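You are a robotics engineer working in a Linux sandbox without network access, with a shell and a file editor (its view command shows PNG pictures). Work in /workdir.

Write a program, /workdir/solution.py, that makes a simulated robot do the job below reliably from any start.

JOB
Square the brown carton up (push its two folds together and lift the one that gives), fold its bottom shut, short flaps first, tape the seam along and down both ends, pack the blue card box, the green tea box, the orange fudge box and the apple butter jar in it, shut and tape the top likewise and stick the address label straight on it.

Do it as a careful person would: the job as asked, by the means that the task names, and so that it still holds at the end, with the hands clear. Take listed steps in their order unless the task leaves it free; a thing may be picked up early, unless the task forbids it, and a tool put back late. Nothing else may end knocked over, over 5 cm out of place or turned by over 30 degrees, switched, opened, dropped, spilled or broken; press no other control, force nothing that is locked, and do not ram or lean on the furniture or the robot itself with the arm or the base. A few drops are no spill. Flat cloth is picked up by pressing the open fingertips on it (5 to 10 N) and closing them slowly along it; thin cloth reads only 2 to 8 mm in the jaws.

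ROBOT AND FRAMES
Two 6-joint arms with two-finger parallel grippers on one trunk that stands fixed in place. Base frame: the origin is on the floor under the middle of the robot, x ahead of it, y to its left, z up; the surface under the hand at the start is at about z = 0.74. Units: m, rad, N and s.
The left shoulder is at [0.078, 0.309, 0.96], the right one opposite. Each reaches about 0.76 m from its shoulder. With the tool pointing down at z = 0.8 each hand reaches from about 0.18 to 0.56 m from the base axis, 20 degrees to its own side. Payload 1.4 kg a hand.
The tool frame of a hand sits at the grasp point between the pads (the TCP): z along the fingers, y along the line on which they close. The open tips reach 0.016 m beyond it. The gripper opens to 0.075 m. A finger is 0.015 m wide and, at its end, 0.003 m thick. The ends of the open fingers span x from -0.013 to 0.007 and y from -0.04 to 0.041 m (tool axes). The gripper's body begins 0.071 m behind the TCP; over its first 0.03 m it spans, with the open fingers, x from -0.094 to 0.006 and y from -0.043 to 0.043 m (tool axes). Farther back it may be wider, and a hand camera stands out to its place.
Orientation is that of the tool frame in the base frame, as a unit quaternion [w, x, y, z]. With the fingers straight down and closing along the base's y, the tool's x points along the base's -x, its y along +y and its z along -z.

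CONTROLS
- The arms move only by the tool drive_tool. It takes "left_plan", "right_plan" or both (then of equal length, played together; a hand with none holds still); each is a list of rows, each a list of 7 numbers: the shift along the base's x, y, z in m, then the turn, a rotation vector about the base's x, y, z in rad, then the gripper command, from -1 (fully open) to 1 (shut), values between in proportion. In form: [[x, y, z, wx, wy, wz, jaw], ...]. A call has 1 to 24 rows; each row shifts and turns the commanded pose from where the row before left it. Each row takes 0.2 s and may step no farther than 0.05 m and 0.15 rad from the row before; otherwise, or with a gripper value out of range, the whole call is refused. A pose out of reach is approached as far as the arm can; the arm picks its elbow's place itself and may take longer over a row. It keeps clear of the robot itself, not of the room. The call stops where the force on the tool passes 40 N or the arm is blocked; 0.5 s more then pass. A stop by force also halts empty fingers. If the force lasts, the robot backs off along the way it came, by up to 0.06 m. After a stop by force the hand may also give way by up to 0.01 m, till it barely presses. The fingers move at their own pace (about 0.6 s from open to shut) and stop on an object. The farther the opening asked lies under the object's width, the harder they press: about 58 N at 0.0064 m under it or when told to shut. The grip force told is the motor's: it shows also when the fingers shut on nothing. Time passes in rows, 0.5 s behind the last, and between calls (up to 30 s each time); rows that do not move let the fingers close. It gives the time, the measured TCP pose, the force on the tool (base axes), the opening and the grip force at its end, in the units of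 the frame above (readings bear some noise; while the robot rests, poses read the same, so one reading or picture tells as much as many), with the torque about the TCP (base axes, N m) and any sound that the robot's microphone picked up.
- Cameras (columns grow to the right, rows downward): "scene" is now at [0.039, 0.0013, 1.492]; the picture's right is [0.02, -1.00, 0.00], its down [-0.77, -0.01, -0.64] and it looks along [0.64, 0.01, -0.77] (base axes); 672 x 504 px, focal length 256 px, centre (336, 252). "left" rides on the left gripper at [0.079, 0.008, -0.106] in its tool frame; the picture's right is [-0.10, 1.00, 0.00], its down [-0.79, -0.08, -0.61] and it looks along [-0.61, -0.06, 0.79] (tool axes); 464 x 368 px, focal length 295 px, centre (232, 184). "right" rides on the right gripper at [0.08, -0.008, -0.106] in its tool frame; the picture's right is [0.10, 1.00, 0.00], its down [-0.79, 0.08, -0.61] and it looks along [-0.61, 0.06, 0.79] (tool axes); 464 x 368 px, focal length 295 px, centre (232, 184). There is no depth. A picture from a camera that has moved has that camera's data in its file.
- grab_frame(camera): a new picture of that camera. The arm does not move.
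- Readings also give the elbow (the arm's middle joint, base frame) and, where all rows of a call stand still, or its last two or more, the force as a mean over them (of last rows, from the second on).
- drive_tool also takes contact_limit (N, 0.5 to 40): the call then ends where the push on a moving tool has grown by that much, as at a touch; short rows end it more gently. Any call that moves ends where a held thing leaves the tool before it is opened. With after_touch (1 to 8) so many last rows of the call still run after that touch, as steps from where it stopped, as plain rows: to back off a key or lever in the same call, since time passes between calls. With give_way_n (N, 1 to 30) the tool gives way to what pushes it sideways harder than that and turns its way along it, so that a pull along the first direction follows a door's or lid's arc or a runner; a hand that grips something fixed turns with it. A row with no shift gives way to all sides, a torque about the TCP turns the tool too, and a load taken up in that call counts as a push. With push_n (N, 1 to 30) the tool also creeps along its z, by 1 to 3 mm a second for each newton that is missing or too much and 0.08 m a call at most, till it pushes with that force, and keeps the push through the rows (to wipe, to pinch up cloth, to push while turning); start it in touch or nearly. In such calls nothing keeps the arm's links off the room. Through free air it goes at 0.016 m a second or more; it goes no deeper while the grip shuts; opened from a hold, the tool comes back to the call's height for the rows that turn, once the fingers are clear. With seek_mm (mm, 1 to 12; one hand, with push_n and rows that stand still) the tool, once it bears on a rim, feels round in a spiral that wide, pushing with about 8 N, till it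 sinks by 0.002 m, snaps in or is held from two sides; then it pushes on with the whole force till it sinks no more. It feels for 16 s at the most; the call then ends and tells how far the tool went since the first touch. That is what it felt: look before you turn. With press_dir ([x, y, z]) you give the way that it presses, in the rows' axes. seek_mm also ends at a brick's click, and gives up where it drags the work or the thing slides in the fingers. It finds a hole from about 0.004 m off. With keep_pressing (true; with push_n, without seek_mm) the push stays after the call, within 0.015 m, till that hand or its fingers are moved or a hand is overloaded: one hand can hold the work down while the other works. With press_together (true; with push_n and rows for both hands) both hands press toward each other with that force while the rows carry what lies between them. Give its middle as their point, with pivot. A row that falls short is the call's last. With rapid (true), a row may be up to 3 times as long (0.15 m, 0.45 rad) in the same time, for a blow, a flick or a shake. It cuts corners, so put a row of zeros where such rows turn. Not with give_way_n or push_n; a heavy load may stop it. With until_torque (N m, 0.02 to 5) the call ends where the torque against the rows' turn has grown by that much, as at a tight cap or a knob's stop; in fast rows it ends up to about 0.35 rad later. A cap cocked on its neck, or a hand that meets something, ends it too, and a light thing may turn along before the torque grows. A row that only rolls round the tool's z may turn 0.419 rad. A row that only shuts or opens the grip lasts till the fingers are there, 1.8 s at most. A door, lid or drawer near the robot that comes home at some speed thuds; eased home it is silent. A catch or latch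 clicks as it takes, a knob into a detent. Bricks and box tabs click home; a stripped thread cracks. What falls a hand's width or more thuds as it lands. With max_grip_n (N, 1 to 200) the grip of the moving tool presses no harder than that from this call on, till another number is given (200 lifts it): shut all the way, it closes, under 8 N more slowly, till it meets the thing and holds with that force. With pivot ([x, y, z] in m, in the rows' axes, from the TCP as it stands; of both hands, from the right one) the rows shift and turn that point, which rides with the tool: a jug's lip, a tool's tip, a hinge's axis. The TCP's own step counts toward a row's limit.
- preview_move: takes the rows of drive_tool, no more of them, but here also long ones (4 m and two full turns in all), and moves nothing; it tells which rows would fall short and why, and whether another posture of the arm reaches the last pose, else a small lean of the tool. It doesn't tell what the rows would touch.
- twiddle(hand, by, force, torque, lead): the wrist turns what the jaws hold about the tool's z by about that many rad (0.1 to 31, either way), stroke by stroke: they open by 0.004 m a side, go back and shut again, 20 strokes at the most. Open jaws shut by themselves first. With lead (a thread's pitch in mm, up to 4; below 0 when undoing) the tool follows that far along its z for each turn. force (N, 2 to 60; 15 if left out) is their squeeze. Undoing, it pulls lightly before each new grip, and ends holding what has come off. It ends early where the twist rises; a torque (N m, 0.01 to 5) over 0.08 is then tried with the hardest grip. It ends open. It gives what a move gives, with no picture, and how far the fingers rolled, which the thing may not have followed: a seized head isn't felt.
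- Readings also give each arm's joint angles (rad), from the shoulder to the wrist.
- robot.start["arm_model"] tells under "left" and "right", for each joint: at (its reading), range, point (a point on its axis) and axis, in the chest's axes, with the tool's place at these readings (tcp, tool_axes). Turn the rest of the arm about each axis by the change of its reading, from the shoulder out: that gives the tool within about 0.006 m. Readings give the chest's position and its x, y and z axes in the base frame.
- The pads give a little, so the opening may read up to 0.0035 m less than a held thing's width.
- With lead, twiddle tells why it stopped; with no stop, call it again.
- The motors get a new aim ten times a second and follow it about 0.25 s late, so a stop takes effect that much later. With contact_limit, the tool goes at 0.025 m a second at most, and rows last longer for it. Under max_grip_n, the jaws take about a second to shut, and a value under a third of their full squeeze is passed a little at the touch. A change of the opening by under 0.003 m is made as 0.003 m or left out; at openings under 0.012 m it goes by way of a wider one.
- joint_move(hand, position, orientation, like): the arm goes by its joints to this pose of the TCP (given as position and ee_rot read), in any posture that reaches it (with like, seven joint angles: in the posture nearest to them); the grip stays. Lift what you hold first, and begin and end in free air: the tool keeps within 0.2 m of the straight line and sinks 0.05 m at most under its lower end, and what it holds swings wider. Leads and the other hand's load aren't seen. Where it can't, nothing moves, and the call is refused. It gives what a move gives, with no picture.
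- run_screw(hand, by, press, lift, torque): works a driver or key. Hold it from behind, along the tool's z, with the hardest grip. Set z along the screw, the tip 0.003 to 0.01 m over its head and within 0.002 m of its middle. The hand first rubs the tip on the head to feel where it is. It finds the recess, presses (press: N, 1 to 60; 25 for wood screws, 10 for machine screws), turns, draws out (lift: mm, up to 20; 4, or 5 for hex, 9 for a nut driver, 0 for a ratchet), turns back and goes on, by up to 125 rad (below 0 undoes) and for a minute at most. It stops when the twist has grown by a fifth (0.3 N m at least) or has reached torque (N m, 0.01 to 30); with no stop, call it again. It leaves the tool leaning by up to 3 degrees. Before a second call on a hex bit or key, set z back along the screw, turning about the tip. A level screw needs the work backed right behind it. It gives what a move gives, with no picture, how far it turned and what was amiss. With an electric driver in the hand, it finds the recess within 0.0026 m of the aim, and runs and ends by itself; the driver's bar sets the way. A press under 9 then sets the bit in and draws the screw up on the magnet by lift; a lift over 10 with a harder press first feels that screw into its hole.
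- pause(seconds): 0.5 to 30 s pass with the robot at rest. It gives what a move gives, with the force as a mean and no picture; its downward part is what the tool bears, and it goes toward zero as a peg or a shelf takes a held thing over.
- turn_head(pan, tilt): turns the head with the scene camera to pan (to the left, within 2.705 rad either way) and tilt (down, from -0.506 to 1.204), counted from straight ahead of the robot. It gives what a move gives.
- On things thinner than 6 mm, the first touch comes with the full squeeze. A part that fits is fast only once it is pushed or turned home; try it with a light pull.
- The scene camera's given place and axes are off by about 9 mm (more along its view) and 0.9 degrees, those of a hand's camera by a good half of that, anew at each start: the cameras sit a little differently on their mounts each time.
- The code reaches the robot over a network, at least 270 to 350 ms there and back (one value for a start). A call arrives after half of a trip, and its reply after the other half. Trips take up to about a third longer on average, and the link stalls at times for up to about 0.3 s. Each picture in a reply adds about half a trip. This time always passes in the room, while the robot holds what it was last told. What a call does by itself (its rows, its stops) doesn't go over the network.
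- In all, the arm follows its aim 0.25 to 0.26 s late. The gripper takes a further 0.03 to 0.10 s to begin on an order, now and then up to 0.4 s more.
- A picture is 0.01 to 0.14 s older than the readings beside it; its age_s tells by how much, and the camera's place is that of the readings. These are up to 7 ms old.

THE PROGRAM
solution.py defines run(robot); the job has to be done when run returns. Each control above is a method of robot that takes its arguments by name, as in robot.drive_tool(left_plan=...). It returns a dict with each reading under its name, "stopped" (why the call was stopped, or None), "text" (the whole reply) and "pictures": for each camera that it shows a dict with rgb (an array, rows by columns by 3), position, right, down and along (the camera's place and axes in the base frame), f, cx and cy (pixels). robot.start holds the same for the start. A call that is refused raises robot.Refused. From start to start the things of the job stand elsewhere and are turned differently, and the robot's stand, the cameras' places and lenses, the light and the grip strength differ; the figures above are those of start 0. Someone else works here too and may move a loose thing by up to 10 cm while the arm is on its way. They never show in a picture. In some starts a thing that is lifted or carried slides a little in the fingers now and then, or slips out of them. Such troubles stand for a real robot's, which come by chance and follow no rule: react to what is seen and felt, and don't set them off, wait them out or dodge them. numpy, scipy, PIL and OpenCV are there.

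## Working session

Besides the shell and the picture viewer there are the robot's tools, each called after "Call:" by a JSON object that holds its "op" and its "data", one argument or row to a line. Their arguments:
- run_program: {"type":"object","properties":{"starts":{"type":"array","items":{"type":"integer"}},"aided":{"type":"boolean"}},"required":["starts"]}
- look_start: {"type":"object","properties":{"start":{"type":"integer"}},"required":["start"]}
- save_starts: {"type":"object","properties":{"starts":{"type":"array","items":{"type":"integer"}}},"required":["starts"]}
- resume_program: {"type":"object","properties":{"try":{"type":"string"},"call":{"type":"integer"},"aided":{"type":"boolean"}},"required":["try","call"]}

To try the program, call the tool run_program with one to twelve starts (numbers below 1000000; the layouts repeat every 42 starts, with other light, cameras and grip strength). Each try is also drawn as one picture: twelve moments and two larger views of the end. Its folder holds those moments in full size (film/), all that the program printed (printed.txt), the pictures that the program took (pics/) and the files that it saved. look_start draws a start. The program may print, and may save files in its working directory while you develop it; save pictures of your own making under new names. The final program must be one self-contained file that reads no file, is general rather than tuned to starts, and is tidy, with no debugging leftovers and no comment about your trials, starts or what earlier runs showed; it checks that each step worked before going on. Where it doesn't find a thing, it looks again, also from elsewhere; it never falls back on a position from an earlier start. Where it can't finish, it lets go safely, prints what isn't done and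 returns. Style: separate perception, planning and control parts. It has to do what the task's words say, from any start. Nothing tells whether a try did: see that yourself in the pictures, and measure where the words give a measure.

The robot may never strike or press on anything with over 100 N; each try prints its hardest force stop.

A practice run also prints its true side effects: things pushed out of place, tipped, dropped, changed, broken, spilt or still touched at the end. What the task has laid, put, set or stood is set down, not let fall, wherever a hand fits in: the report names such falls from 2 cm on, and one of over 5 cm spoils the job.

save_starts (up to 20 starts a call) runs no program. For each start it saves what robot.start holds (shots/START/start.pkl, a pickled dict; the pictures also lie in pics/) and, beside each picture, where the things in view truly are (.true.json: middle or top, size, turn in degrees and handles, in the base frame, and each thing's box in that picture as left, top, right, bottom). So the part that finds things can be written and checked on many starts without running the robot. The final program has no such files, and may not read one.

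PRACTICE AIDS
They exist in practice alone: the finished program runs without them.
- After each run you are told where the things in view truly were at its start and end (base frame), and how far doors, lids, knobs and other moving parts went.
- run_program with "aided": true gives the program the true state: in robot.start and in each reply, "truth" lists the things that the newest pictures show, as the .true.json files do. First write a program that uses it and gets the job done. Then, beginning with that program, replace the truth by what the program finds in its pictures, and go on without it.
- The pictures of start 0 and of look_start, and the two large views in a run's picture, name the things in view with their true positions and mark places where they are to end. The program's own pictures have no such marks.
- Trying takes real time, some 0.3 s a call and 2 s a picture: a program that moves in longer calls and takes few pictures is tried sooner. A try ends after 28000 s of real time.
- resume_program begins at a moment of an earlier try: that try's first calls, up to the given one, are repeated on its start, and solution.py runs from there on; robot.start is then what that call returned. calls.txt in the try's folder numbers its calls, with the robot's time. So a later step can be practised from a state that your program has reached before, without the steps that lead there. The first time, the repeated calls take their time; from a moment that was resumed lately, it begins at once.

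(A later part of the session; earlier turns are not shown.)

```bash
cd /workdir && cat src/10_geometry.py src/20_robot.py src/30_things.py
```

```text
"""Erect a flat carton, tape its bottom, pack four goods, tape its top and label it.

Parts: geometry, robot model, things, perception, planning, control, the job.
Units are m, N and s; joint angles are in rad and all other angles in degrees.
A carton's frame has x pointing away from the robot, y along the seam to the left, z up.
"""
import itertools
from dataclasses import dataclass, field, replace

import cv2
import numpy as np
from scipy.optimize import least_squares
from scipy.spatial import cKDTree
from scipy.spatial.transform import Rotation


class Setback(Exception):
    """A step did not go as it should; it may be tried again."""


# ======================================================================================
# Geometry
# ======================================================================================

def V(*values):
    return np.array(values, float)


UP = V(0, 0, 1)
NIL = V(0, 0, 0)
TABLE_Z = 0.74


def axis_turn(axis, degrees):
    """Rotation matrices about a base axis, one for each angle given."""
    angle = np.radians(degrees)
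    i, j = (axis + 1) % 3, (axis + 2) % 3
    turn = np.zeros(np.shape(angle) + (3, 3))
    turn[..., axis, axis] = 1
    turn[..., i, i] = turn[..., j, j] = np.cos(angle)
    turn[..., j, i], turn[..., i, j] = np.sin(angle), -np.sin(angle)
    return turn


def Rx(degrees):
    return axis_turn(0, degrees)


def Ry(degrees):
    return axis_turn(1, degrees)


def Rz(degrees):
    return axis_turn(2, degrees)


def turn_of(vector):
    return Rotation.from_rotvec(vector).as_matrix()


def turn_between(first, second):
    """Rotation vector, in base axes, that takes the first orientation to the second."""
    return Rotation.from_matrix(second @ np.swapaxes(first, -1, -2)).as_rotvec()


def turned(turn, vector):
    return np.einsum('...ij,...j->...i', turn, vector)


def vectors(x, y, z):
    return np.stack(np.broadcast_arrays(x, y, z), -1).astype(float)


def length(vector):
    return np.linalg.norm(vector, axis=-1)


def sind(degrees):
    return np.sin(np.radians(degrees))


def cosd(degrees):
    return np.cos(np.radians(degrees))


def heading(vector):
    return np.degrees(np.arctan2(vector[..., 1], vector[..., 0]))


def wrapped(degrees, period=360):
    return (degrees + period / 2) % period - period / 2


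@dataclass
class Frame:
    """An origin and three axes, or a stack of them."""
    origin: np.ndarray
    axes: np.ndarray

    @staticmethod
    def level(x, y, yaw, z=TABLE_Z):
        return Frame(vectors(x, y, z), Rz(yaw))

    def at(self, x, y, z):
        return self.place(vectors(x, y, z))

    def along(self, x, y, z):
        return turned(self.axes, vectors(x, y, z))

    def place(self, points):
        return self.origin + turned(self.axes, points)

    def local(self, points):
        return (points - self.origin) @ self.axes

    def child(self, offset, turn=np.eye(3)):
        return Frame(self.place(offset), self.axes @ turn)

    def box(self, low, high):
        return Box(self.place(np.add(low, high) / 2), self.axes, np.abs(np.subtract(high, low)) / 2)


BASE = Frame(NIL, np.eye(3))
CORNERS = np.array(list(itertools.product((-1, 1), repeat=3)), float)


@dataclass
class Box(Frame):
    half: np.ndarray

    def corners(self):
        return self.place(CORNERS * self.half)

    def distance(self, points):
        """Signed distance of points from the box."""
        beyond = np.abs(self.local(points)) - self.half
        x, y, z = np.moveaxis(beyond, -1, 0)
        depth = np.maximum(np.maximum(x, y), z)
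        outside = np.maximum(beyond, 0)
        return np.sqrt(np.einsum('...i,...i', outside, outside)) + np.minimum(depth, 0)

    def points(self, spacing):
        """A grid that fills the box."""
        lines = [np.linspace(-half, half, int(2 * half / spacing + 1.9)) if half > 0.002 else [0]
                 for half in self.half]
        return self.place(np.array(list(itertools.product(*lines)), float))


# ======================================================================================
# Robot model
# ======================================================================================

DOWN = np.diag([-1.0, 1.0, -1.0])       # fingers down, closing along y, camera toward the robot
TIP = V(0, 0, 0.016)                    # fingertips in the tool frame
OPEN = 0.075
PLATFORM = BASE.box((-0.3, -0.45, 0.6), (0.16, 0.45, 0.893))
TRUNK = BASE.box((-0.1, -0.07, 0.8), (0.07, 0.07, 1.6))

# Balls round one half of a hand: x, y, z, radius and the share of the opening added to y.
HALF_HAND = np.array(
    [(0, .001, .013, .004, .5), (-.002, .003, -.003, .007, .5), (-.004, .005, -.022, .01, .5),
     (-.005, .009, -.042, .012, .5), (-.028, .008, -.048, .012, .5), (-.006, .011, -.06, .013, .5),
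     (-.035, .011, -.062, .012, .5), (-.062, .011, -.066, .01, .5)]
    + [ball for x in (-.009, -.044, -.079)
       for ball in ((x, .03, -.086, .017, 0), (x, .016, -.08, .012, .5))])
HAND = np.vstack([np.stack([HALF_HAND, HALF_HAND * (1, -1, 1, 1, -1)], 1).reshape(-1, 5),
                  [(-.044, 0, -.115, .032, 0), (-.044, 0, -.15, .032, 0), (.085, 0, -.11, .022, 0),
                   (.045, 0, -.115, .009, 0), (.015, 0, -.115, .009, 0)]])
# The ends of the shut fingers: back and front edge, half the thickness and z of some sections.
SECTIONS = [np.array([(x, y, z) for x in (back, front) for y in (-half, half)])
            for back, front, half, z in ((-.005, .005, .002, .016), (-.011, .006, .004, .006),
                                         (-.028, .006, .011, -.019), (-.058, .006, .02, -.045))]
SHUT_FINGERS = [np.vstack(pair) for pair in zip(SECTIONS, SECTIONS[1:])]
FINGER_BALLS = 8                        # the first balls of HAND cover the ends of the fingers


class Arm:
    """Kinematics and bulk of one arm; every method also takes stacks of poses.

    Joints are told as the motors read them. The links stand otherwise, by their sag and by errors
    (of each joint's zero, then of the arm's place) that are found by calibration.
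    """

    LOW = V(-2.583, -1.536, 0.035, -1.536, 0.035, -2.059)
    HIGH = V(3.019, 2.059, 3.054, 1.536, 3.107, 2.059)
    STIFFNESS = V(80, 80, 80, 10, 10, 10)
    FLEX = V(0, 0.0008, 0.0009, 0.007, 0.017, 0)
    UPPER, FORE, CRANK, LINK = 0.264, np.hypot(0.245, 0.06), np.arctan2(0.06, 0.245), 0.074
    WRIST_TO_TCP = V(0.0439, 0, 0.1663)
    PARKED = V(-1.5, -0.4, 1.95, 0.9, np.pi / 2, 0)

    def __init__(self, name, side):
        self.name, self.side = name, side
        self.root = V(0.06, 0.3 * side, 0.96)
        self.errors = np.zeros(9)

    def sag(self, joints):
        _, lift, bend, nod, sway, _ = np.moveaxis(joints, -1, 0)
        pitch = lift + bend + nod - np.pi / 2
        at_nod = np.cos(pitch) * (1.09 + 0.62 * np.sin(sway))
        at_bend = at_nod + 4.9 * np.sin(lift + bend - self.CRANK)
        return self.FLEX * np.stack([0 * lift, at_bend + 8.4 * np.sin(lift), at_bend, at_nod,
                                     0.62 * np.cos(sway) * np.sin(pitch), 0 * lift], -1)

    def chain(self, joints, errors=None):
        """TCP, tool axes, and a point on and the direction of each joint's axis."""
        errors = self.errors if errors is None else errors
        tcp, turn, points, axes = self.ideal(joints + errors[:6] + self.sag(joints))
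        return tcp + errors[6:], turn, points + errors[6:], axes

    def ideal(self, joints):
        """The chain as the robot reckons it."""
        swing, lift, bend, nod, sway, roll = np.moveaxis(joints, -1, 0)[..., None]
        out = turned(Rz(np.degrees(-self.side * swing[..., 0])), V(1, 0, 0))
        across = np.cross(UP, out)
        shoulder = self.root + 0.02 * out
        elbow = shoulder + self.UPPER * (np.sin(lift) * out + np.cos(lift) * UP)
        fore = lift + bend - self.CRANK
        knuckle = elbow + self.FORE * (np.sin(fore) * out + np.cos(fore) * UP)
        pitch = lift + bend + nod - np.pi / 2
        link, top = np.cos(pitch) * out - np.sin(pitch) * UP, np.sin(pitch) * out + np.cos(pitch) * UP
        wrist = knuckle + self.LINK * link
        z = np.sin(sway) * link - self.side * np.cos(sway) * across
        x = -np.cos(roll) * top - self.side * np.sin(roll) * np.cross(top, z)
        turn = np.stack([x, np.cross(z, x), z], -1)
        points = np.stack([self.root + 0 * out, shoulder, elbow, knuckle, wrist, wrist], -2)
        axes = np.stack([-self.side * UP + 0 * out, across, across, across,
                         self.side * top, -self.side * z], -2)
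        return wrist + turn @ self.WRIST_TO_TCP, turn, points, axes

    def solve(self, tcp, turn):
        """Joint angles for a pose, and their margin from the limits (below 0: out of reach)."""
        wrist = tcp - turn @ self.WRIST_TO_TCP - self.root - self.errors[6:]
        swing = np.arctan2(wrist[..., 1], wrist[..., 0])
        out = vectors(np.cos(swing), np.sin(swing), 0)
        x, z = turn[..., 0], turn[..., 2]
        sway = np.arcsin(np.clip((z * np.cross(UP, out)).sum(-1), -1, 1))
        pitch = np.arctan2(-z[..., 2], (z * out).sum(-1))
        far = length(wrist[..., :2]) - 0.02 - self.LINK * np.cos(pitch)
        high = wrist[..., 2] + self.LINK * np.sin(pitch)
        span = np.hypot(far, high)
        cosine = (span ** 2 - self.UPPER ** 2 - self.FORE ** 2) / (2 * self.UPPER * self.FORE)
        bend = np.arccos(np.clip(cosine, -1, 1))
        lift = np.arctan2(far, high) - np.arctan2(self.FORE * np.sin(bend),
                                                  self.UPPER + self.FORE * np.cos(bend))
        top = out * np.sin(pitch)[..., None] + UP * np.cos(pitch)[..., None]
        roll = np.arctan2((x * np.cross(top, z)).sum(-1), -(x * top).sum(-1))
        joints = np.stack([-self.side * swing, lift, bend + self.CRANK,
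                           pitch - lift - bend - self.CRANK + np.pi / 2,
                           np.pi / 2 + self.side * sway, -self.side * roll], -1)
        joints = joints - self.errors[:6] - self.sag(joints)
        margin = np.minimum(joints - self.LOW, self.HIGH - joints).min(-1)
        margin = np.minimum(margin, (self.UPPER + self.FORE - 0.004 - span) * 10)
        return joints, np.minimum(margin, (length(wrist[..., :2]) - 0.08) * 5)

    def jacobian(self, joints, spot):
        """Shift of a spot on the tool for each joint (6 by 3)."""
        tcp, turn, points, axes = self.chain(joints)
        return np.cross(axes, (tcp + turn @ spot)[..., None, :] - points)

    def balls(self, joints, gap=0.0, held=None):
        """Centres and radii of balls round the hand, what it holds and the arm, in this order."""
        tcp, turn, points, axes = self.chain(joints)
        carried = HAND[:, :4] + np.outer(HAND[:, 4], V(0, gap, 0, 0))
        if held is not None:
            carried = np.vstack([carried, np.c_[held, np.full(len(held), 0.004)]])
        _, shoulder, elbow, knuckle, wrist, _ = np.moveaxis(points, -2, 0)
        bow = np.cross(knuckle - elbow, axes[..., 2, :]) * 0.055 / self.FORE
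        links = [wrist, (wrist + knuckle) / 2, knuckle, elbow]
        links += [elbow + (knuckle - elbow) * t + bow * (1 - t) for t in (0.15, 0.35, 0.55, 0.75)]
        links += [shoulder + (elbow - shoulder) * t for t in (0.5, 0.75)]
        centres = tcp[..., None, :] + carried[:, :3] @ np.swapaxes(turn, -1, -2)
        return (np.concatenate([centres, np.stack(links, -2)], -2),
                np.r_[carried[:, 3], 0.035, 0.035, 0.04, 0.05, [0.04] * 6])


LEFT, RIGHT = ARMS = Arm('left', 1), Arm('right', -1)


def other(arm):
    return RIGHT if arm is LEFT else LEFT


# ======================================================================================
# Things
# ======================================================================================

def disc(radius, *heights):
    angles = np.arange(0, 360, 22.5)
    return np.vstack([vectors(radius * cosd(angles), radius * sind(angles), z) for z in heights])


@dataclass(frozen=True)
class Thing:
    """Something that stands on the table: boxes give its bulk, hulls its outline in a picture."""
    x: float
    y: float
    yaw: float

    @property
    def frame(self):
        return Frame.level(self.x, self.y, self.yaw)

    def boxes(self):
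        raise NotImplementedError

    def hulls(self):
        return [box.corners() for box in self.boxes()]

    def holes(self):
        return []

    def points(self, spacing=0.04):
        return np.vstack([box.points(spacing) for box in self.boxes()])

    def apart(self, other):
        return np.hypot(self.x - other.x, self.y - other.y)

    def toward(self, other, shares):
        """Frames on the way to the place of another."""
        return Frame.level(self.x + (other.x - self.x) * shares, self.y + (other.y - self.y) * shares,
                           self.yaw + (other.yaw - self.yaw) * shares)


@dataclass(frozen=True)
class Table(Thing):
    """Its frame lies in the middle of the near edge."""
    DEPTH, WIDTH = 0.65, 1.2

    def boxes(self):
        return [self.frame.box((0, -self.WIDTH / 2, -0.03), (self.DEPTH, self.WIDTH / 2, 0))]

    def hulls(self):
        return [self.boxes()[0].corners()[1::2]]

    def inset(self, points):
        """How far points lie within the edges."""
        x, y, _ = np.moveaxis(self.frame.local(points), -1, 0)
        return np.min([x, self.DEPTH - x, self.WIDTH / 2 - np.abs(y)], 0)


@dataclass(frozen=True)
class Leaflet(Thing):
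    """A board that leans away from the robot; its frame lies on its foot."""
    WIDTH, HEIGHT, LEAN = 0.42, 0.297, 28

    def boxes(self):
        return [self.frame.child(NIL, Ry(self.LEAN)).box((-0.004, -self.WIDTH / 2, 0),
                                                         (0.05, self.WIDTH / 2, self.HEIGHT))]

    def hulls(self):
        return [self.frame.child(NIL, Ry(self.LEAN)).box((0, -self.WIDTH / 2, 0),
                                                         (0, self.WIDTH / 2, self.HEIGHT)).corners()]


LABEL = V(0.114, 0.076, 0)


@dataclass(frozen=True)
class Feeder(Thing):
    """The label lies on top and juts out toward the frame's -x."""
    name = 'label feeder'
    HEIGHT, LABEL_AT = 0.075, -0.026

    def boxes(self):
        return [self.frame.box((-0.056, -0.057, 0), (0.056, 0.057, self.HEIGHT)), self.label()]

    def label(self):
        return Box(self.frame.at(self.LABEL_AT, 0, self.HEIGHT), self.frame.axes, LABEL / 2)

    def hulls(self):
        return [self.boxes()[0].corners()]

    def holes(self):
        return [self.label().corners()]


@dataclass(frozen=True)
class Good(Thing):
    name: str
    size: tuple
    tint: tuple                         # log of red over green and of green over blue
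    tolerance: tuple                    # spread in hue and least share of the tint's strength
    round: bool = False
    z: float = TABLE_Z

    @property
    def frame(self):
        return Frame.level(self.x, self.y, self.yaw, self.z)

    def boxes(self):
        long, wide, high = self.size
        return [self.frame.box((-long / 2, -wide / 2, 0), (long / 2, wide / 2, high))]

    def hulls(self):
        """Of the jar, only the lid."""
        long, _, high = self.size
        return [self.frame.place(disc(long / 2, high - 0.011, high))] if self.round else super().hulls()


GOODS = [Good(0, 0, 0, 'blue card box', (0.09, 0.058, 0.02), (-0.33, -0.55), (0.5, 0.3)),
         Good(0, 0, 0, 'green tea box', (0.1, 0.052, 0.038), (-0.42, 0.46), (0.5, 0.22)),
         Good(0, 0, 0, 'orange fudge box', (0.075, 0.048, 0.03), (0.62, 0.8), (0.4, 0.5)),
         Good(0, 0, 0, 'apple butter jar', (0.048, 0.048, 0.048), (0.17, 0.63), (0.27, 0.4), round=True)]


@dataclass(frozen=True)
class Gun(Thing):
    """The tape gun on its side; its frame lies under the roller, with x from handle to roller."""
    name = 'tape gun'
    ROLL = V(-0.117, 0.056, 0)
    HANDLE = 0.022                      # its width in the jaws
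    MIDDLE = 0.029                      # height of the tape's and the handle's middle
    WEIGHT, CENTRE = 4.5, V(-0.155, 0.05, MIDDLE)

    def handle(self):
        return self.frame.box((-0.294, 0.02, 0.013), (-0.175, 0.045, 0.045))

    def boxes(self):
        return [self.handle(), self.frame.box((-0.12, -0.013, 0), (0.013, 0.035, 0.056)),
                *[self.frame.child(self.ROLL, Rz(yaw)).box((-0.056, -0.03, 0), (0.056, 0.03, 0.058))
                  for yaw in (0, 60, 120)]]

    def hulls(self):
        """Only the red parts: handle and hub."""
        return [self.handle().corners(), self.frame.place(self.ROLL + disc(0.038, 0.056))]


@dataclass(frozen=True)
class Carton(Thing):
    """The carton, lying on a long wall or standing on one end, with its frame on the table.

    The lead end faces the robot or is up. Flap angles count inward from straight on; those of the
    lead end are, as it stands, the near, right, far and left flap's.
    """
    standing: bool = False
    shear: float = 2.0                  # angle between the walls: 0 flat, 90 square
    near: float = 0.0
    right: float = 0.0
    far: float = 0.0
    left: float = 0.0
    tail_shut: bool = False

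    name = 'carton'
    LONG, WIDE, WALL, FLAP, CARD = 0.2234, 0.1634, 0.101, 0.08, 0.0035

    @property
    def rim(self):
        """Frame in the middle of the upper flaps' hinges, as the carton stands."""
        return self.frame.child(V(0, 0, self.WALL + (2 * self.CARD if self.tail_shut else self.FLAP + 0.001)))

    def panels(self):
        """The four corners of each wall, then of each lead flap, then of each open tail flap."""
        slant = self.WIDE * V(sind(self.shear), -cosd(self.shear), 0)
        first = V(0, self.LONG / 2, 0) - (slant / 2 if self.standing else 0)
        ring = first + np.array([NIL, V(0, -self.LONG, 0), V(0, -self.LONG, 0) + slant, slant])
        start, end = ring, np.roll(ring, -1, 0)
        inward = np.cross(UP, end - start) / length(end - start)[:, None]
        angles = V(self.near, self.right, self.far, self.left)[:, None]
        sunk = V(0, 0.004, 0, 0.004)[:, None] * UP
        reach = self.FLAP * (cosd(angles) * UP + sind(angles) * inward)

        def strip(low, high):
            return np.stack([start + low, end + low, end + high, start + high], 1)
        quads = [strip(-self.WALL * UP, NIL), strip(-sunk, reach - sunk)]
        if not self.tail_shut:
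            quads.append(strip(-self.WALL * UP, sunk - (self.WALL + self.FLAP) * UP))
        elif self.standing:
            quads[0] = strip(-(self.WALL + self.CARD) * UP, NIL)
        if self.standing:
            return self.rim.place(np.concatenate(quads))
        return self.frame.child(V(-self.WALL / 2, 0, self.CARD), Ry(-90)).place(np.concatenate(quads))

    def hulls(self):
        panels = self.panels()
        return [*panels, panels[:4, 0] if self.tail_shut else panels[8:, 2]]

    def boxes(self):
        boxes = []
        for a, b, _, d in self.panels():
            u, v = (b - a) / length(b - a), (d - a) / length(d - a)
            boxes.append(Box((b + d) / 2, np.c_[u, v, np.cross(u, v)],
                             V(length(b - a), length(d - a), self.CARD) / 2))
        return boxes


@dataclass
class Scene:
    """What is known to be where."""
    table: Table
    leaflet: Leaflet
    brown_print: np.ndarray             # points of the leaflet that could be taken for the carton
    feeder: Feeder = None
    gun: Gun = None
    carton: Carton = None
    goods: dict = field(default_factory=dict)

    def things(self, *without):
        things = [self.leaflet, self.feeder, self.gun, self.carton, *self.goods.values()]
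        return [thing for thing in things if thing and not any(thing is out for out in without)]

    def room(self, *without):
        return Room([box for thing in self.things(*without) for box in thing.boxes()], self.table.boxes())
```

```bash
cd /workdir && cat src/60_scripts.py
```

```text
# ======================================================================================
# Planning: the moves of each step
# ======================================================================================

UNKNOWN_ROOM = Room([BASE.box((0.1, -1, 0), (1.2, 1, 0.83)), BASE.box((0.56, -0.6, 0), (1.2, 0.1, 1.02))], [])


def posture(arm, joints):
    return Path(arm, *arm.chain(joints)[:2], spot=NIL)


def showing_postures(arm, view, room):
    """Postures in which the shut fingers' tip is seen, clear of the arm, against a plain ground."""
    random = np.random.default_rng(0)
    tips = random.uniform((0.24, -0.2, 0.86), (0.52, 0.42, 1.0), (12000, 3)) * (1, arm.side, 1) + (0, -0.1, 0)
    turns = Rotation.random(len(tips), random).as_matrix()
    joints, margin = arm.solve(tips - turns @ TIP, turns)
    fine = (margin > 0.15) & (turns[:, 2, 2] < 0) & view.plain()[view.pixels(tips)]
    joints, rays = joints[fine], (view.origin - tips[fine]) / length(view.origin - tips[fine])[:, None]
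    centres, radii = arm.balls(joints)
    apart = length(np.cross(centres - tips[fine, None], rays[:, None])) - radii
    return joints[(apart[:, FINGER_BALLS:].min(1) > 0.022) & (room.clearance(arm, joints) > 0.04)]


def tilted(lean, left=0.0, roll=0.0):
    """Tool axes: straight down, rolled, then tilted to point to the left and away from the robot."""
    return Ry(-lean) @ Rx(left) @ Rz(roll) @ DOWN


def downward(force):
    return vectors(0, 0, -np.asarray(force))


def plan_drag(flat, target, room):
    """Slide the flat carton under the open fingertips."""
    spin, lean = choices(range(-90, 91, 30), (-10, 0, 10))
    frames = flat.toward(target, V(0, 0, 0, 0.25, 0.5, 0.75, 1, 1, 1))
    heights = V(0.06, 0.016, 0.008, 0.008, 0.008, 0.008, 0.008, 0.016, 0.06)
    path = Path(RIGHT, vectors(-0.01, -0.08, heights), Rz(spin) @ tilted(lean), OPEN,
                downward(10 * (heights < 0.01))).within(frames)
    points = frames.place(flat.frame.local(flat.points())[:, None])
    space = room.space(points).min(0)
    if space.min() < min(space[0], space[-1], 0.01) - 0.002:
        raise Setback('there is no room to slide the carton')
    return choose((lean / 15) ** 2 + (spin / 150) ** 2, (room, path)) + Plan(moved=[points])


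def plan_squaring(flat, room, most=140):
    """The left fingertip pins the ledge of the lower flap; the right one pushes the far fold up."""
    lead = -Carton.WALL / 2 - Carton.FLAP
    lean, left, y = choices((25, 21), (-10, -25, -40), (-0.02, 0.015))
    turn = tilted(lean, left, -90)

    def pin(ahead, heights, pushes=NIL):
        return room, Path(LEFT, vectors(lead + np.array(ahead), y, heights), turn, 0, pushes).within(flat.frame)
    plan = choose((25 - lean) / 5 + (left + 10) ** 2 / 900 + 30 * (y + 0.02),
                  pin(-0.015, V(0.06, 0.006, 0), downward([0, 0, 8])),
                  pin([-0.012, -0.008, 0.012], 0.006),
                  pin([0.012], 0.003, V(1, 0, -10)),
                  pin([0.012, -0.01, -0.01], V(0.007, 0.03, 0.07)))

    lean, roll = choices((0, -8, 8, 16), (0, -25, 25))
    shared = room.beside(plan.paths[2])

    def fold(shear, clear=0.0, force=0.0):
        over = ramp(shear, 100, 130)
        y = -0.11 - 0.16 * cosd(shear) - 0.0035 * sind(shear) + over * 0.015 * cosd(shear) - 0.002 * (1 - over)
        z = 0.0035 + 0.16 * sind(shear) - 0.0035 * cosd(shear) - over * 0.015 * sind(shear) - 0.012 * (1 - over)
        points = vectors(lead + 0.02 + 0.06 * over, y - clear, np.maximum(z, 0) + np.maximum(clear - 0.015, 0) * 3)
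        return shared, Path(RIGHT, points, tilted(lean, 22, roll), 0, vectors(0, force, 0)).within(flat.frame)
    start = flat.shear if flat.shear > 12 else 0.0
    arc = np.r_[start + V(2, 5, 8, 12, 16), np.arange(start + 22, most, 8), most]
    plan += choose((lean / 10) ** 2 + (roll / 25) ** 2,
                   fold(start, V(0.035, 0.015, 0.011, -0.004), V(0, 0, 0, 6 if start == 0 else 0)),
                   fold(arc, 0, np.interp(arc, (0, 20, 60), (6, 5, 1.5))),
                   fold(np.r_[np.linspace(most, 75, 7), 75], V(0, 0, 0, 0, 0, 0, 0, 0.025)))
    return plan + sweep(room, np.vstack([replace(flat, shear=shear).points() for shear in (2, 60, 100, most)]))


def plan_raising(arm, tube, target, room):
    """Hook the upper lead flap of the lying carton, pinch it and stand the carton on its tail."""
    tail = Carton.WALL / 2 + (2 * Carton.CARD if tube.tail_shut else Carton.FLAP)
    high = Carton.WIDE + Carton.CARD
    askew, first, last, along = choices((0, 25, 38, 50), (30, 40), (88, 81), (0, 0.04))
    hinge = vectors(-tail - Carton.WALL / 2, arm.side * along, high - Carton.CARD / 2)
    turn = Rz(-arm.side * askew) @ tilted(90, 0, -90 * arm.side)

    def tipped(angles, shares, lift=0.0):
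        """Frames on the edge on which the carton stands."""
        frames = tube.toward(target, shares)
        return frames.child(vectors(tail * (1 - shares) - high / 2 * shares, 0, lift), Ry(angles))

    def phase(angles, shares, lift=0.0, over=0.0, back=0.0, gap=OPEN):
        """The hand tips from its first to its last pitch; beyond that the flap bends."""
        edge = tipped(angles, shares, lift).place(hinge) + tipped(np.minimum(angles, last), shares).along(-Carton.FLAP, 0, 0)
        points = vectors(0.012, 0, over) - np.asarray(back)[..., None] * turn[..., 2]
        return room, Path(arm, points, turn, gap, spot=NIL).within(Frame(edge, tipped(np.clip(angles, first, last), shares).axes))
    parts = np.linspace(0, 1, 7)
    plan = choose((askew / 55) ** 2 + (first - 30) / 25 + (88 - last) / 7 + 12 * along,
                  phase(0, 0, over=V(0.02, 0.025), back=V(0.06, 0)),
                  phase(first * parts, 0, over=0.036),
                  phase(first, 0, over=0.036 * (1 - parts), gap=OPEN * (1 - parts)),
                  phase(first + (last - first) * parts, parts, 0.004 + 0.006 * (parts > 0), gap=0),
                  phase(last + (90 - last) * parts, 1, 0.004 - 0.01 * parts, gap=0),
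                  phase(90, 1, over=0.012, back=V(0, 0.045)))
    shares = V(0, 0, 0.3, 0.6, 1, 1)
    body = tube.frame.child(V(tail, 0, 0)).local(tube.points())
    return plan + sweep(room, tipped(V(15, 35, 45, 55, 70, 90), shares).place(body[:, None]))


def plan_ends(frames, room, rise=0.05):
    """Clamp the carton's end walls between the edges of the outer pads and take it through frames."""
    plan = Plan()
    first, last = (Frame(frames.origin[i], frames.axes[i]) for i in (0, -1))
    for arm in ARMS:
        inward, lean = choices((35, 28, 42), range(-10, 61, 10))

        def phase(frame, out, up=0.0, force=0.0):
            return room, Path(arm, vectors(0, arm.side * (Carton.LONG / 2 + 0.0018 + out), up),
                              tilted(lean, -arm.side * inward), OPEN, vectors(0, -arm.side * force, 0.13 * force),
                              (0, arm.side * OPEN / 2, 0.014)).within(frame)
        plan += choose((inward - 35) ** 2 / 100 + (lean / 70) ** 2,
                       phase(first, V(0.03, 0.015, 0, 0), V(rise, 0, 0, 0), V(0, 0, 0, 5)),
                       phase(frames, 0, 0, 5),
                       phase(last, V(0, 0.015, 0.03), V(0, 0, rise)))
        room = room.beside(plan.paths[1])
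    return plan


def plan_tumble(carton, tube, room):
    """Lift the carton by its upper near corners, so that it swings over, and lay it on its far wall."""
    angles = np.arange(0, 91, 7.5)
    shares = ramp(angles, 5, 45)
    half = (Carton.WIDE + Carton.CARD) / 2
    lift = np.interp(angles, (0, 15, 40, 50, 85, 90), (0, 0.01, 0.01, -0.003, -0.003, 0))
    pivots = carton.toward(tube, shares).child(
        vectors(half * (1 - shares) - (Carton.WALL / 2 + Carton.FLAP) * shares, 0, lift))
    tipped = pivots.child(NIL, Ry(angles))
    grips = Frame(tipped.at(0.022 - 2 * half, 0, carton.rim.origin[2] - TABLE_Z - 0.02), pivots.axes)
    body = carton.frame.child(V(half, 0, 0)).local(carton.points())
    return plan_ends(grips, room) + sweep(room, tipped.place(body[:, None]))


def plan_shift(carton, target, room):
    """Slide the shut carton along the table."""
    frames = carton.toward(target, np.linspace(0, 1, 5))
    return (plan_ends(frames.child(V(0, 0, carton.rim.origin[2] - TABLE_Z - 0.025)), room)
            + sweep(room, frames.place(carton.frame.local(carton.points())[:, None])))


def flap_keys(outward, angles, lever, along, clear=0.005, force=1.0):
    """Points, in the rim's frame, and pushes of a fingertip behind the flap on the given side."""
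    short = outward[1] != 0
    hinge = outward * (Carton.LONG if short else Carton.WIDE) / 2 - short * 0.004 * UP
    angles, lever, along, clear, force = (np.asarray(value, float)[..., None]
                                          for value in (angles, lever, along, clear, force))
    blade, back = cosd(angles) * UP - sind(angles) * outward, cosd(angles) * outward + sind(angles) * UP
    moment = (0.12 + 0.1 * np.radians(angles)) * (1 if short else 1.5) * ramp(angles, -3, 12)
    push = force * moment / lever * (0.15 * ramp(angles, 90, 60) * blade - back)    # lest the tip slide to the hinge
    return hinge + along * np.abs(np.cross(outward, UP)) + lever * blade + clear * back, push


NEAR, FAR, TO_LEFT, TO_RIGHT = V(-1, 0, 0), V(1, 0, 0), V(0, 1, 0), V(0, -1, 0)


def plan_steadying(carton, target, room):
    """The right hand pinches its short flap, slides the carton to its place and folds the flap half way.

    That keeps the carton square; pushed on its flaps alone, it would fold flat again.
    """
    lean, along, most = choices((15, 5, 25), (0, -0.02, 0.02), (48, 40))
    frames = carton.toward(target, np.linspace(0, 1, 4)).child(carton.frame.local(carton.rim.origin))

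    def phase(rim, angle, gap, rise=0.0):
        flap = rim.child(V(0, -Carton.LONG / 2, -0.004), Rx(-angle))
        return Path(RIGHT, vectors(along, 0, Carton.FLAP - 0.011 + rise), tilted(lean), gap, spot=NIL).within(flap)
    boxes = replace(target, near=0, far=0).boxes()
    placed = room.touching(*boxes[:5], boxes[6])
    return (choose(((lean - 15) / 20) ** 2 + (48 - most) / 4,
                   (room.touching(*carton.boxes()), phase(carton.rim, carton.right, 0.06, V(0.045, 0))),
                   (room, phase(frames, carton.right, 0)),
                   (placed, phase(target.rim, most * np.linspace(0.25, 1, 4), 0)),
                   (placed, phase(target.rim, most * V(0.7, 0.6), 0.03, V(0, 0.045))))
            + sweep(room, frames.place(carton.rim.local(carton.points())[:, None])))


HOLD_GAP = 0.056


def plan_short_flaps(carton, room, *beside):
    """The left hand, astride the far flap, folds its short flap and holds it; the right bends its one well over."""
    rim, boxes = carton.rim, replace(carton, near=0, far=0).boxes()
    room = room.touching(*boxes[:4], boxes[4])
    askew, last = choices((0, -7, 7), (70, 64))

    def left(angle, clear=0.004, force=1.0, outside=0.012, extra=NIL):
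        lever = np.interp(angle, (0, 90), (0.062, 0.047))
        points, pushes = flap_keys(TO_LEFT, angle, lever, Carton.WIDE / 2 + outside - HOLD_GAP, clear, force)
        turn = Rz(askew) @ tilted(0, -60 - (last - 60) * ramp(angle, 0, 90), -90)
        return room.beside(*beside), Path(LEFT, points, turn, HOLD_GAP, pushes + extra, (0.003, -HOLD_GAP / 2, 0.016)).within(rim)
    angles = np.linspace(-6, 90, 11)
    plan = choose((askew / 7) ** 2 + (70 - last) / 4, left(V(-6, -6), V(0.045, 0.015)), left(angles),
                  left(V(102), force=0, outside=0.005, extra=downward(15)))

    lean, inward, upright, roll = choices((15, 30, 45), (45, 32, 20), (8, 18), (90, 70, 50))
    shared = room.touching(boxes[6]).beside(plan.paths[2])

    def right(angle, clear=0.005, force=1.0, shift=NIL):
        share = np.interp(angle, (0, 90, 140), (0, 0.6, 1))
        lever = np.interp(angle, (100, 150), (0.055, 0.062))
        points, pushes = flap_keys(TO_RIGHT, angle, lever, share * (upright - 8) / 500, clear, force)
        turn = tilted(lean + (upright - lean) * share, inward + (10 - inward) * ramp(angle, 30, 140), roll)
        return shared, Path(RIGHT, points + shift, turn, 0, pushes).within(rim)
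    return plan + choose((lean / 60) ** 2 + ((45 - inward) / 25) ** 2 + ((90 - roll) / 50) ** 2,
                         right(V(10, 10), V(0.025, 0.012), 0, shift=np.outer((0.04, 0), UP)),
                         right(angles[2:], force=ramp(angles[2:], 20, 45)),
                         right(np.arange(100, 157, 8)),
                         right(V(145, 125, 100, 80, 70), V(0.005, 0.005, 0.005, 0.005, 0.03), 0))


def plan_long_flaps(carton, room, *beside):
    """The right hand folds the near flap and stays astride its edge; the left folds the far one and holds both."""
    rim, boxes = carton.rim, replace(carton, far=0).boxes()
    angles = np.r_[-6, np.arange(0, 91, 10)]
    left_by, = choices((0, 10, -10, -20))
    shared = room.touching(*boxes[:4], boxes[6]).beside(*beside)

    def right(angle, clear=0.003, force=1.0, extra=NIL, shift=NIL):
        lever = np.interp(angle, (30, 90), (0.063, 0.05))
        points, pushes = flap_keys(NEAR, angle, lever, np.interp(angle, (35, 90), (0.03, 0.0)), clear, force)
        return shared, Path(RIGHT, points + shift, Rz(left_by) @ tilted(45, 0, 90), OPEN, pushes + extra,
                            (0, -OPEN / 2, 0.016)).within(rim)
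    plan = choose((left_by / 12) ** 2,
                  right(V(-6, -6), V(0.035, 0.015), shift=np.outer((0.04, 0), UP)),
                  right(angles),
                  right(V(90), 0.002, 0, downward(12)),
                  right(V(90, 90), V(0.01, 0.05), 0, shift=np.outer((0.005, 0.03), NEAR)))

    askew, left_by = choices((0, -15, 15, -30), (-48, -40, -56))
    shared = room.touching(*boxes[:4]).beside(plan.paths[2])

    def left(angle, clear=0.003, force=1.0, extra=NIL):
        points, pushes = flap_keys(FAR, angle, 0.057, 0.06, clear, force)
        return shared, Path(LEFT, points, Rz(askew) @ tilted(0, left_by, -90), HOLD_GAP,
                            pushes + extra, (0, HOLD_GAP / 2, 0.016)).within(rim)
    plan += choose((askew / 20) ** 2 + ((left_by + 48) / 12) ** 2,
                   left(V(-6), 0.01), left(angles), left(V(90), 0.002, 0, downward(17)))
    hold = plan.paths[-1]
    plan.paths[-1] = replace(hold, points=hold.tcp() + hold.turns @ TIP, spot=TIP)
    return plan


GUN_GRASP = Frame(V(-0.197, 0.0325, Gun.MIDDLE - 0.004), tilted(8, 0, 180))
GUN_GAP = 0.062


def in_hand(thing, grasp):
    """Points of a thing in the frame of the tool that has it by the given grasp."""
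    return grasp.local(thing.frame.local(thing.points(0.06)))


def grasping(arm, frame, grasp, gap, *rises):
    """The tool at a grasp of the thing with the given frame, raised by each of the heights."""
    return Path(arm, grasp.origin, grasp.axes, gap, spot=NIL).within(frame).shifted(np.outer(rises, UP))


def plan_gun_lift(gun, room):
    """Take the gun by its handle, as it is held for taping."""
    grasp = Frame(GUN_GRASP.origin[None, None], GUN_GRASP.axes)
    held = in_hand(gun, GUN_GRASP)
    return choose([0], (room.touching(*gun.boxes()[1:]), grasping(RIGHT, gun.frame, grasp, GUN_GAP, 0.09, 0)),
                  (room, replace(grasping(RIGHT, gun.frame, grasp, 0, 0.02, 0.1), held=held)))


def plan_gun_slide(gun, target, room):
    """Slide the gun along the table by its handle."""
    roll, lean = choices((0, 180), (10, 22))
    grasp = Frame(GUN_GRASP.origin + vectors(-0.03 * (roll == 0), 0, 0), tilted(lean, 0, roll))
    frames = gun.toward(target, np.linspace(0, 1, 5))
    return (choose(0 * roll, (room.touching(*gun.boxes()[1:]), grasping(RIGHT, gun.frame, grasp, GUN_GAP, 0.09, 0)),
                   (room, grasping(RIGHT, frames, grasp, 0, 0.002)),
                   (room, grasping(RIGHT, target.frame, grasp, GUN_GAP, 0, 0.09)))
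            + sweep(room, frames.place(gun.frame.local(gun.points())[:, None])))


def plan_taping(carton, grasp, room):
    """Roll the tape up the right wall, along the seam and down the left wall, where it is cut."""
    rim, top = carton.rim, replace(carton, near=90, right=90, far=90, left=90).boxes()[:8]
    wall = Carton.LONG / 2 + 0.015
    upright = np.array([(0, 0, -1), (0, -1, 0), (-1, 0, 0)], float)
    held = in_hand(Gun(0, 0, 0), grasp)
    room = room.touching(*top)
    last, = choices((55, 60))

    def phase(*keys):
        y, z, share, sideways, down = np.array(keys, float).T
        turn = Rx((last - 92) * share + 2) @ upright @ grasp.axes
        return room, Path(RIGHT, vectors(0, y, z), turn, 0, vectors(0, sideways, -down),
                          grasp.local(Gun.MIDDLE * UP), held).within(rim)
    plan = choose((last - 55) / 10,
                  phase((-wall - 0.04, 0.03, 0, 0, 0), (-wall - 0.03, -0.05, 0, 0, 0), (-wall - 0.003, -0.055, 0, 0, 0)),
                  phase((-wall, -0.055, 0, 4.5, 0), (-wall, 0, 0, 4.5, 0)),
                  phase((-wall, 0.012, 0, 2.5, 0), (-wall, 0.02, 0, 2.5, 0), (-0.11, 0.02, 0, 0, 0),
                        (-0.11, 0.014, 0, 0, 5)),
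                  phase((-0.03, 0.014, 0.05, 0, 5)),
                  phase((0.1, 0.014, 1, 0, 5)),
                  phase((0.118, 0.012, 1, 0, 3), (wall + 0.008, 0.008, 1, 0, 0), (wall + 0.008, -0.008, 1, 0, 0),
                        (wall, -0.008, 1, -4.5, 0)),
                  phase((wall, -0.055, 1, -4.5, 0)),
                  phase((wall + 0.012, -0.02, 1, 0, 0), (wall + 0.012, 0.05, 0.7, 0, 0), (-0.12, 0.06, 0, 0, 0)))

    toward, tilt, roll, y = choices((45, 30, 60, 75), (45, 60), range(0, 360, 45), (0.05, 0.02))
    press = Path(LEFT, vectors(0.06, y, V(0.035, 0.008, 0.002)), Rz(toward) @ tilted(-tilt, 0, roll), 0,
                 downward([0, 0, 20])).within(rim)
    gun = plan.paths[3] + plan.paths[4] + plan.paths[6]
    return plan + choose(10 * (0.05 - y) + (tilt - 45) / 50, (room.beside(gun.divided([4, 3]), plan.paths[7]), press))


def good_grasp(good, spin, lean, left=0.0):
    depth = min(good.size[2] - 0.004, 0.022) - 0.03 * np.abs(sind(left)) * (good.size[2] < 0.03)
    turn = Rz(spin) @ tilted(lean, left)
    return Frame(vectors(0, 0, good.size[2] - depth) - turn @ TIP, turn)


def with_held(plan, good):
    """The plan of taking a good and carrying it, with the good in the hand on its middle paths."""
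    take = plan.paths[0]
    held = Frame(take.tcp()[-1], take.turns[-1]).local(good.points(0.03))
    plan.paths[1:-1] = [replace(path, held=held) for path in plan.paths[1:-1]]
    return plan


def plan_move(arm, good, target, room):
    """Take a good across its width and set it down elsewhere. Jaws that come askew turn it square."""
    leans = (0, 15, 30, 45, -15, -30, -45)
    spin, lean, askew, left = (choices(range(0, 360, 30), leans, [0], [0]) if good.round
                               else choices((0, 180), leans, (0, -18, 18), (0, -8, 8)))
    meeting, grasp = good_grasp(good, spin + askew, lean, left), good_grasp(good, spin, lean, left)
    gap = min(OPEN, good.size[1] + 0.024)
    plan = choose((lean / 30) ** 2 + (askew / 12) ** 2 + (left / 6) ** 2,
                  (room, grasping(arm, good.frame, meeting, gap, 0.07, 0)),
                  (room, grasping(arm, good.frame, meeting, 0, 0.07)),
                  (room, grasping(arm, target.frame, grasp, 0, 0.07, 0)),
                  (room, grasping(arm, target.frame, grasp, gap, 0, 0.07)))
    return with_held(plan, good) + sweep(room, target.points())


# Where each good goes: its side of the seam, its inner face's distance from it, and what it lies on.
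STOWAGE = {'blue card box': (1, 0.007, None), 'green tea box': (-1, 0.012, None),
           'apple butter jar': (1, 0.012, 'blue card box'), 'orange fudge box': (-1, 0.014, 'green tea box')}
PACKING_LEAN = -12


def stowed(good, carton, along=0.02, tilt=0.0, inward=0.0):
    """The good's frame at its place in the carton, tilted about its inner lower edge."""
    side, inner, under = STOWAGE[good.name]
    floor = 2 * Carton.CARD + sum(below.size[2] for below in GOODS if below.name == under)
    edge = carton.frame.child(vectors(side * (inner - inward), along, floor), Ry(-side * tilt))
    return edge.child(V(side * good.size[1] / 2, 0, 0), Rz(-90))


def plan_stowing(good, carton, room):
    """The right hand, which fits the carton only lengthwise, sets in a good that it holds."""
    tilt, along = choices((14, 10, 18), (0.022, 0.015))
    depth = carton.rim.origin[2] + Carton.FLAP + 0.022 - stowed(good, carton).origin[2]
    side = STOWAGE[good.name][0]
    place = stowed(good, carton, along, tilt * V(0, 0.6, 1, 1) + side * V(14, 0, 0, 0), V(0.036, 0.016, 0, 0))
    way_in = grasping(RIGHT, place, good_grasp(good, 0, PACKING_LEAN), 0, depth, 0.06, 0.02, 0)
    room = room.touching(*carton.boxes())
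    return choose(((tilt - 14) / 8) ** 2 + (0.022 - along) * 30, (room, way_in),
                  (room, replace(way_in[:, ::-1], gaps=good.size[1] + 0.013)))


def plan_packing(good, carton, room):
    """Take a good from the table and stow it."""
    spin, = choices(range(0, 360, 30) if good.round else (0, 180))
    grasp, outside = good_grasp(good, spin, PACKING_LEAN), room.holding(*carton.boxes())
    plan = choose(0 * spin, (outside, grasping(RIGHT, good.frame, grasp, min(OPEN, good.size[1] + 0.024), 0.07, 0)),
                  (outside, grasping(RIGHT, good.frame, grasp, 0, 0.07)))
    return with_held(plan + plan_stowing(good, carton, room), good)


def plan_labelling(feeder, carton, room):
    """The left hand draws the label off and lays it along one half of the top; the right rubs it down."""
    rim, top = carton.rim.child(V(0, 0, Carton.CARD / 2)), carton.boxes()
    askew, roll, half = choices((0, 15, -15, 30, -30, 45), (-90, 90), (-1, 1))
    hold = vectors(-LABEL[0] / 2 + 0.016, 0.018 * sind(askew) * 2, 0)

    def at_feeder(gap, back, up):
        turn = Rz(-askew) @ tilted(78, 0, roll)
        points = hold + vectors(-np.array(back) * cosd(askew), np.array(back) * sind(askew), up)
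        return room.holding(*top).touching(feeder.boxes()[0]), Path(LEFT, points, turn, gap).within(feeder.label())

    def at_carton(gap, back, up):
        label = rim.child(vectors(0.038 * half, 0.008, 0), Rz(-90))
        points = hold + vectors(-np.array(back) * cosd(askew), np.array(back) * sind(askew), up)
        return (room.holding(feeder.boxes()[0]).touching(*top),
                Path(LEFT, points, Rz(-askew) @ tilted(68, 0, roll), gap).within(label))
    plan = choose((askew / 15) ** 2 + (roll > 0) / 2,
                  at_feeder(0.026, (0.05, 0.036, 0), (0.03, 0, 0)),
                  at_feeder(0, (0.01, 0.03, 0.05, 0.05), (0.003, 0.013, 0.043, 0.11)),
                  at_carton(0, (-0.014, -0.014, -0.008, -0.003, 0), (0.11, 0.068, 0.04, 0.02, 0.007)),
                  at_carton(0.009, (0, 0.03, 0.06), (0.011, 0.014, 0.06)))

    middle = np.sign(rim.local(plan.paths[2].points[-1])[0]) * 0.038
    lean, roll = choices((30, 40, -30), (0, 45, 90, -45, -90))

    def rub(across, along, up, force):
        return Path(RIGHT, vectors(middle + np.array(across), along, up), tilted(lean, 15, roll), 0,
                    downward(force)).within(rim)
    room = room.holding(feeder.boxes()[0]).touching(*top)
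    return plan + choose((lean / 60) ** 2, (room.beside(plan.paths[2][-1:]), rub(0, -0.025, (0.04, 0.006, 0), (0, 0, 8))),
                         (room, rub((0, 0.02, 0.02, -0.02, -0.02), (0.058, 0.058, -0.042, -0.042, 0.058), 0, 7)),
                         (room, rub(-0.02, 0.058, (0.005, 0.05), 0)))
```

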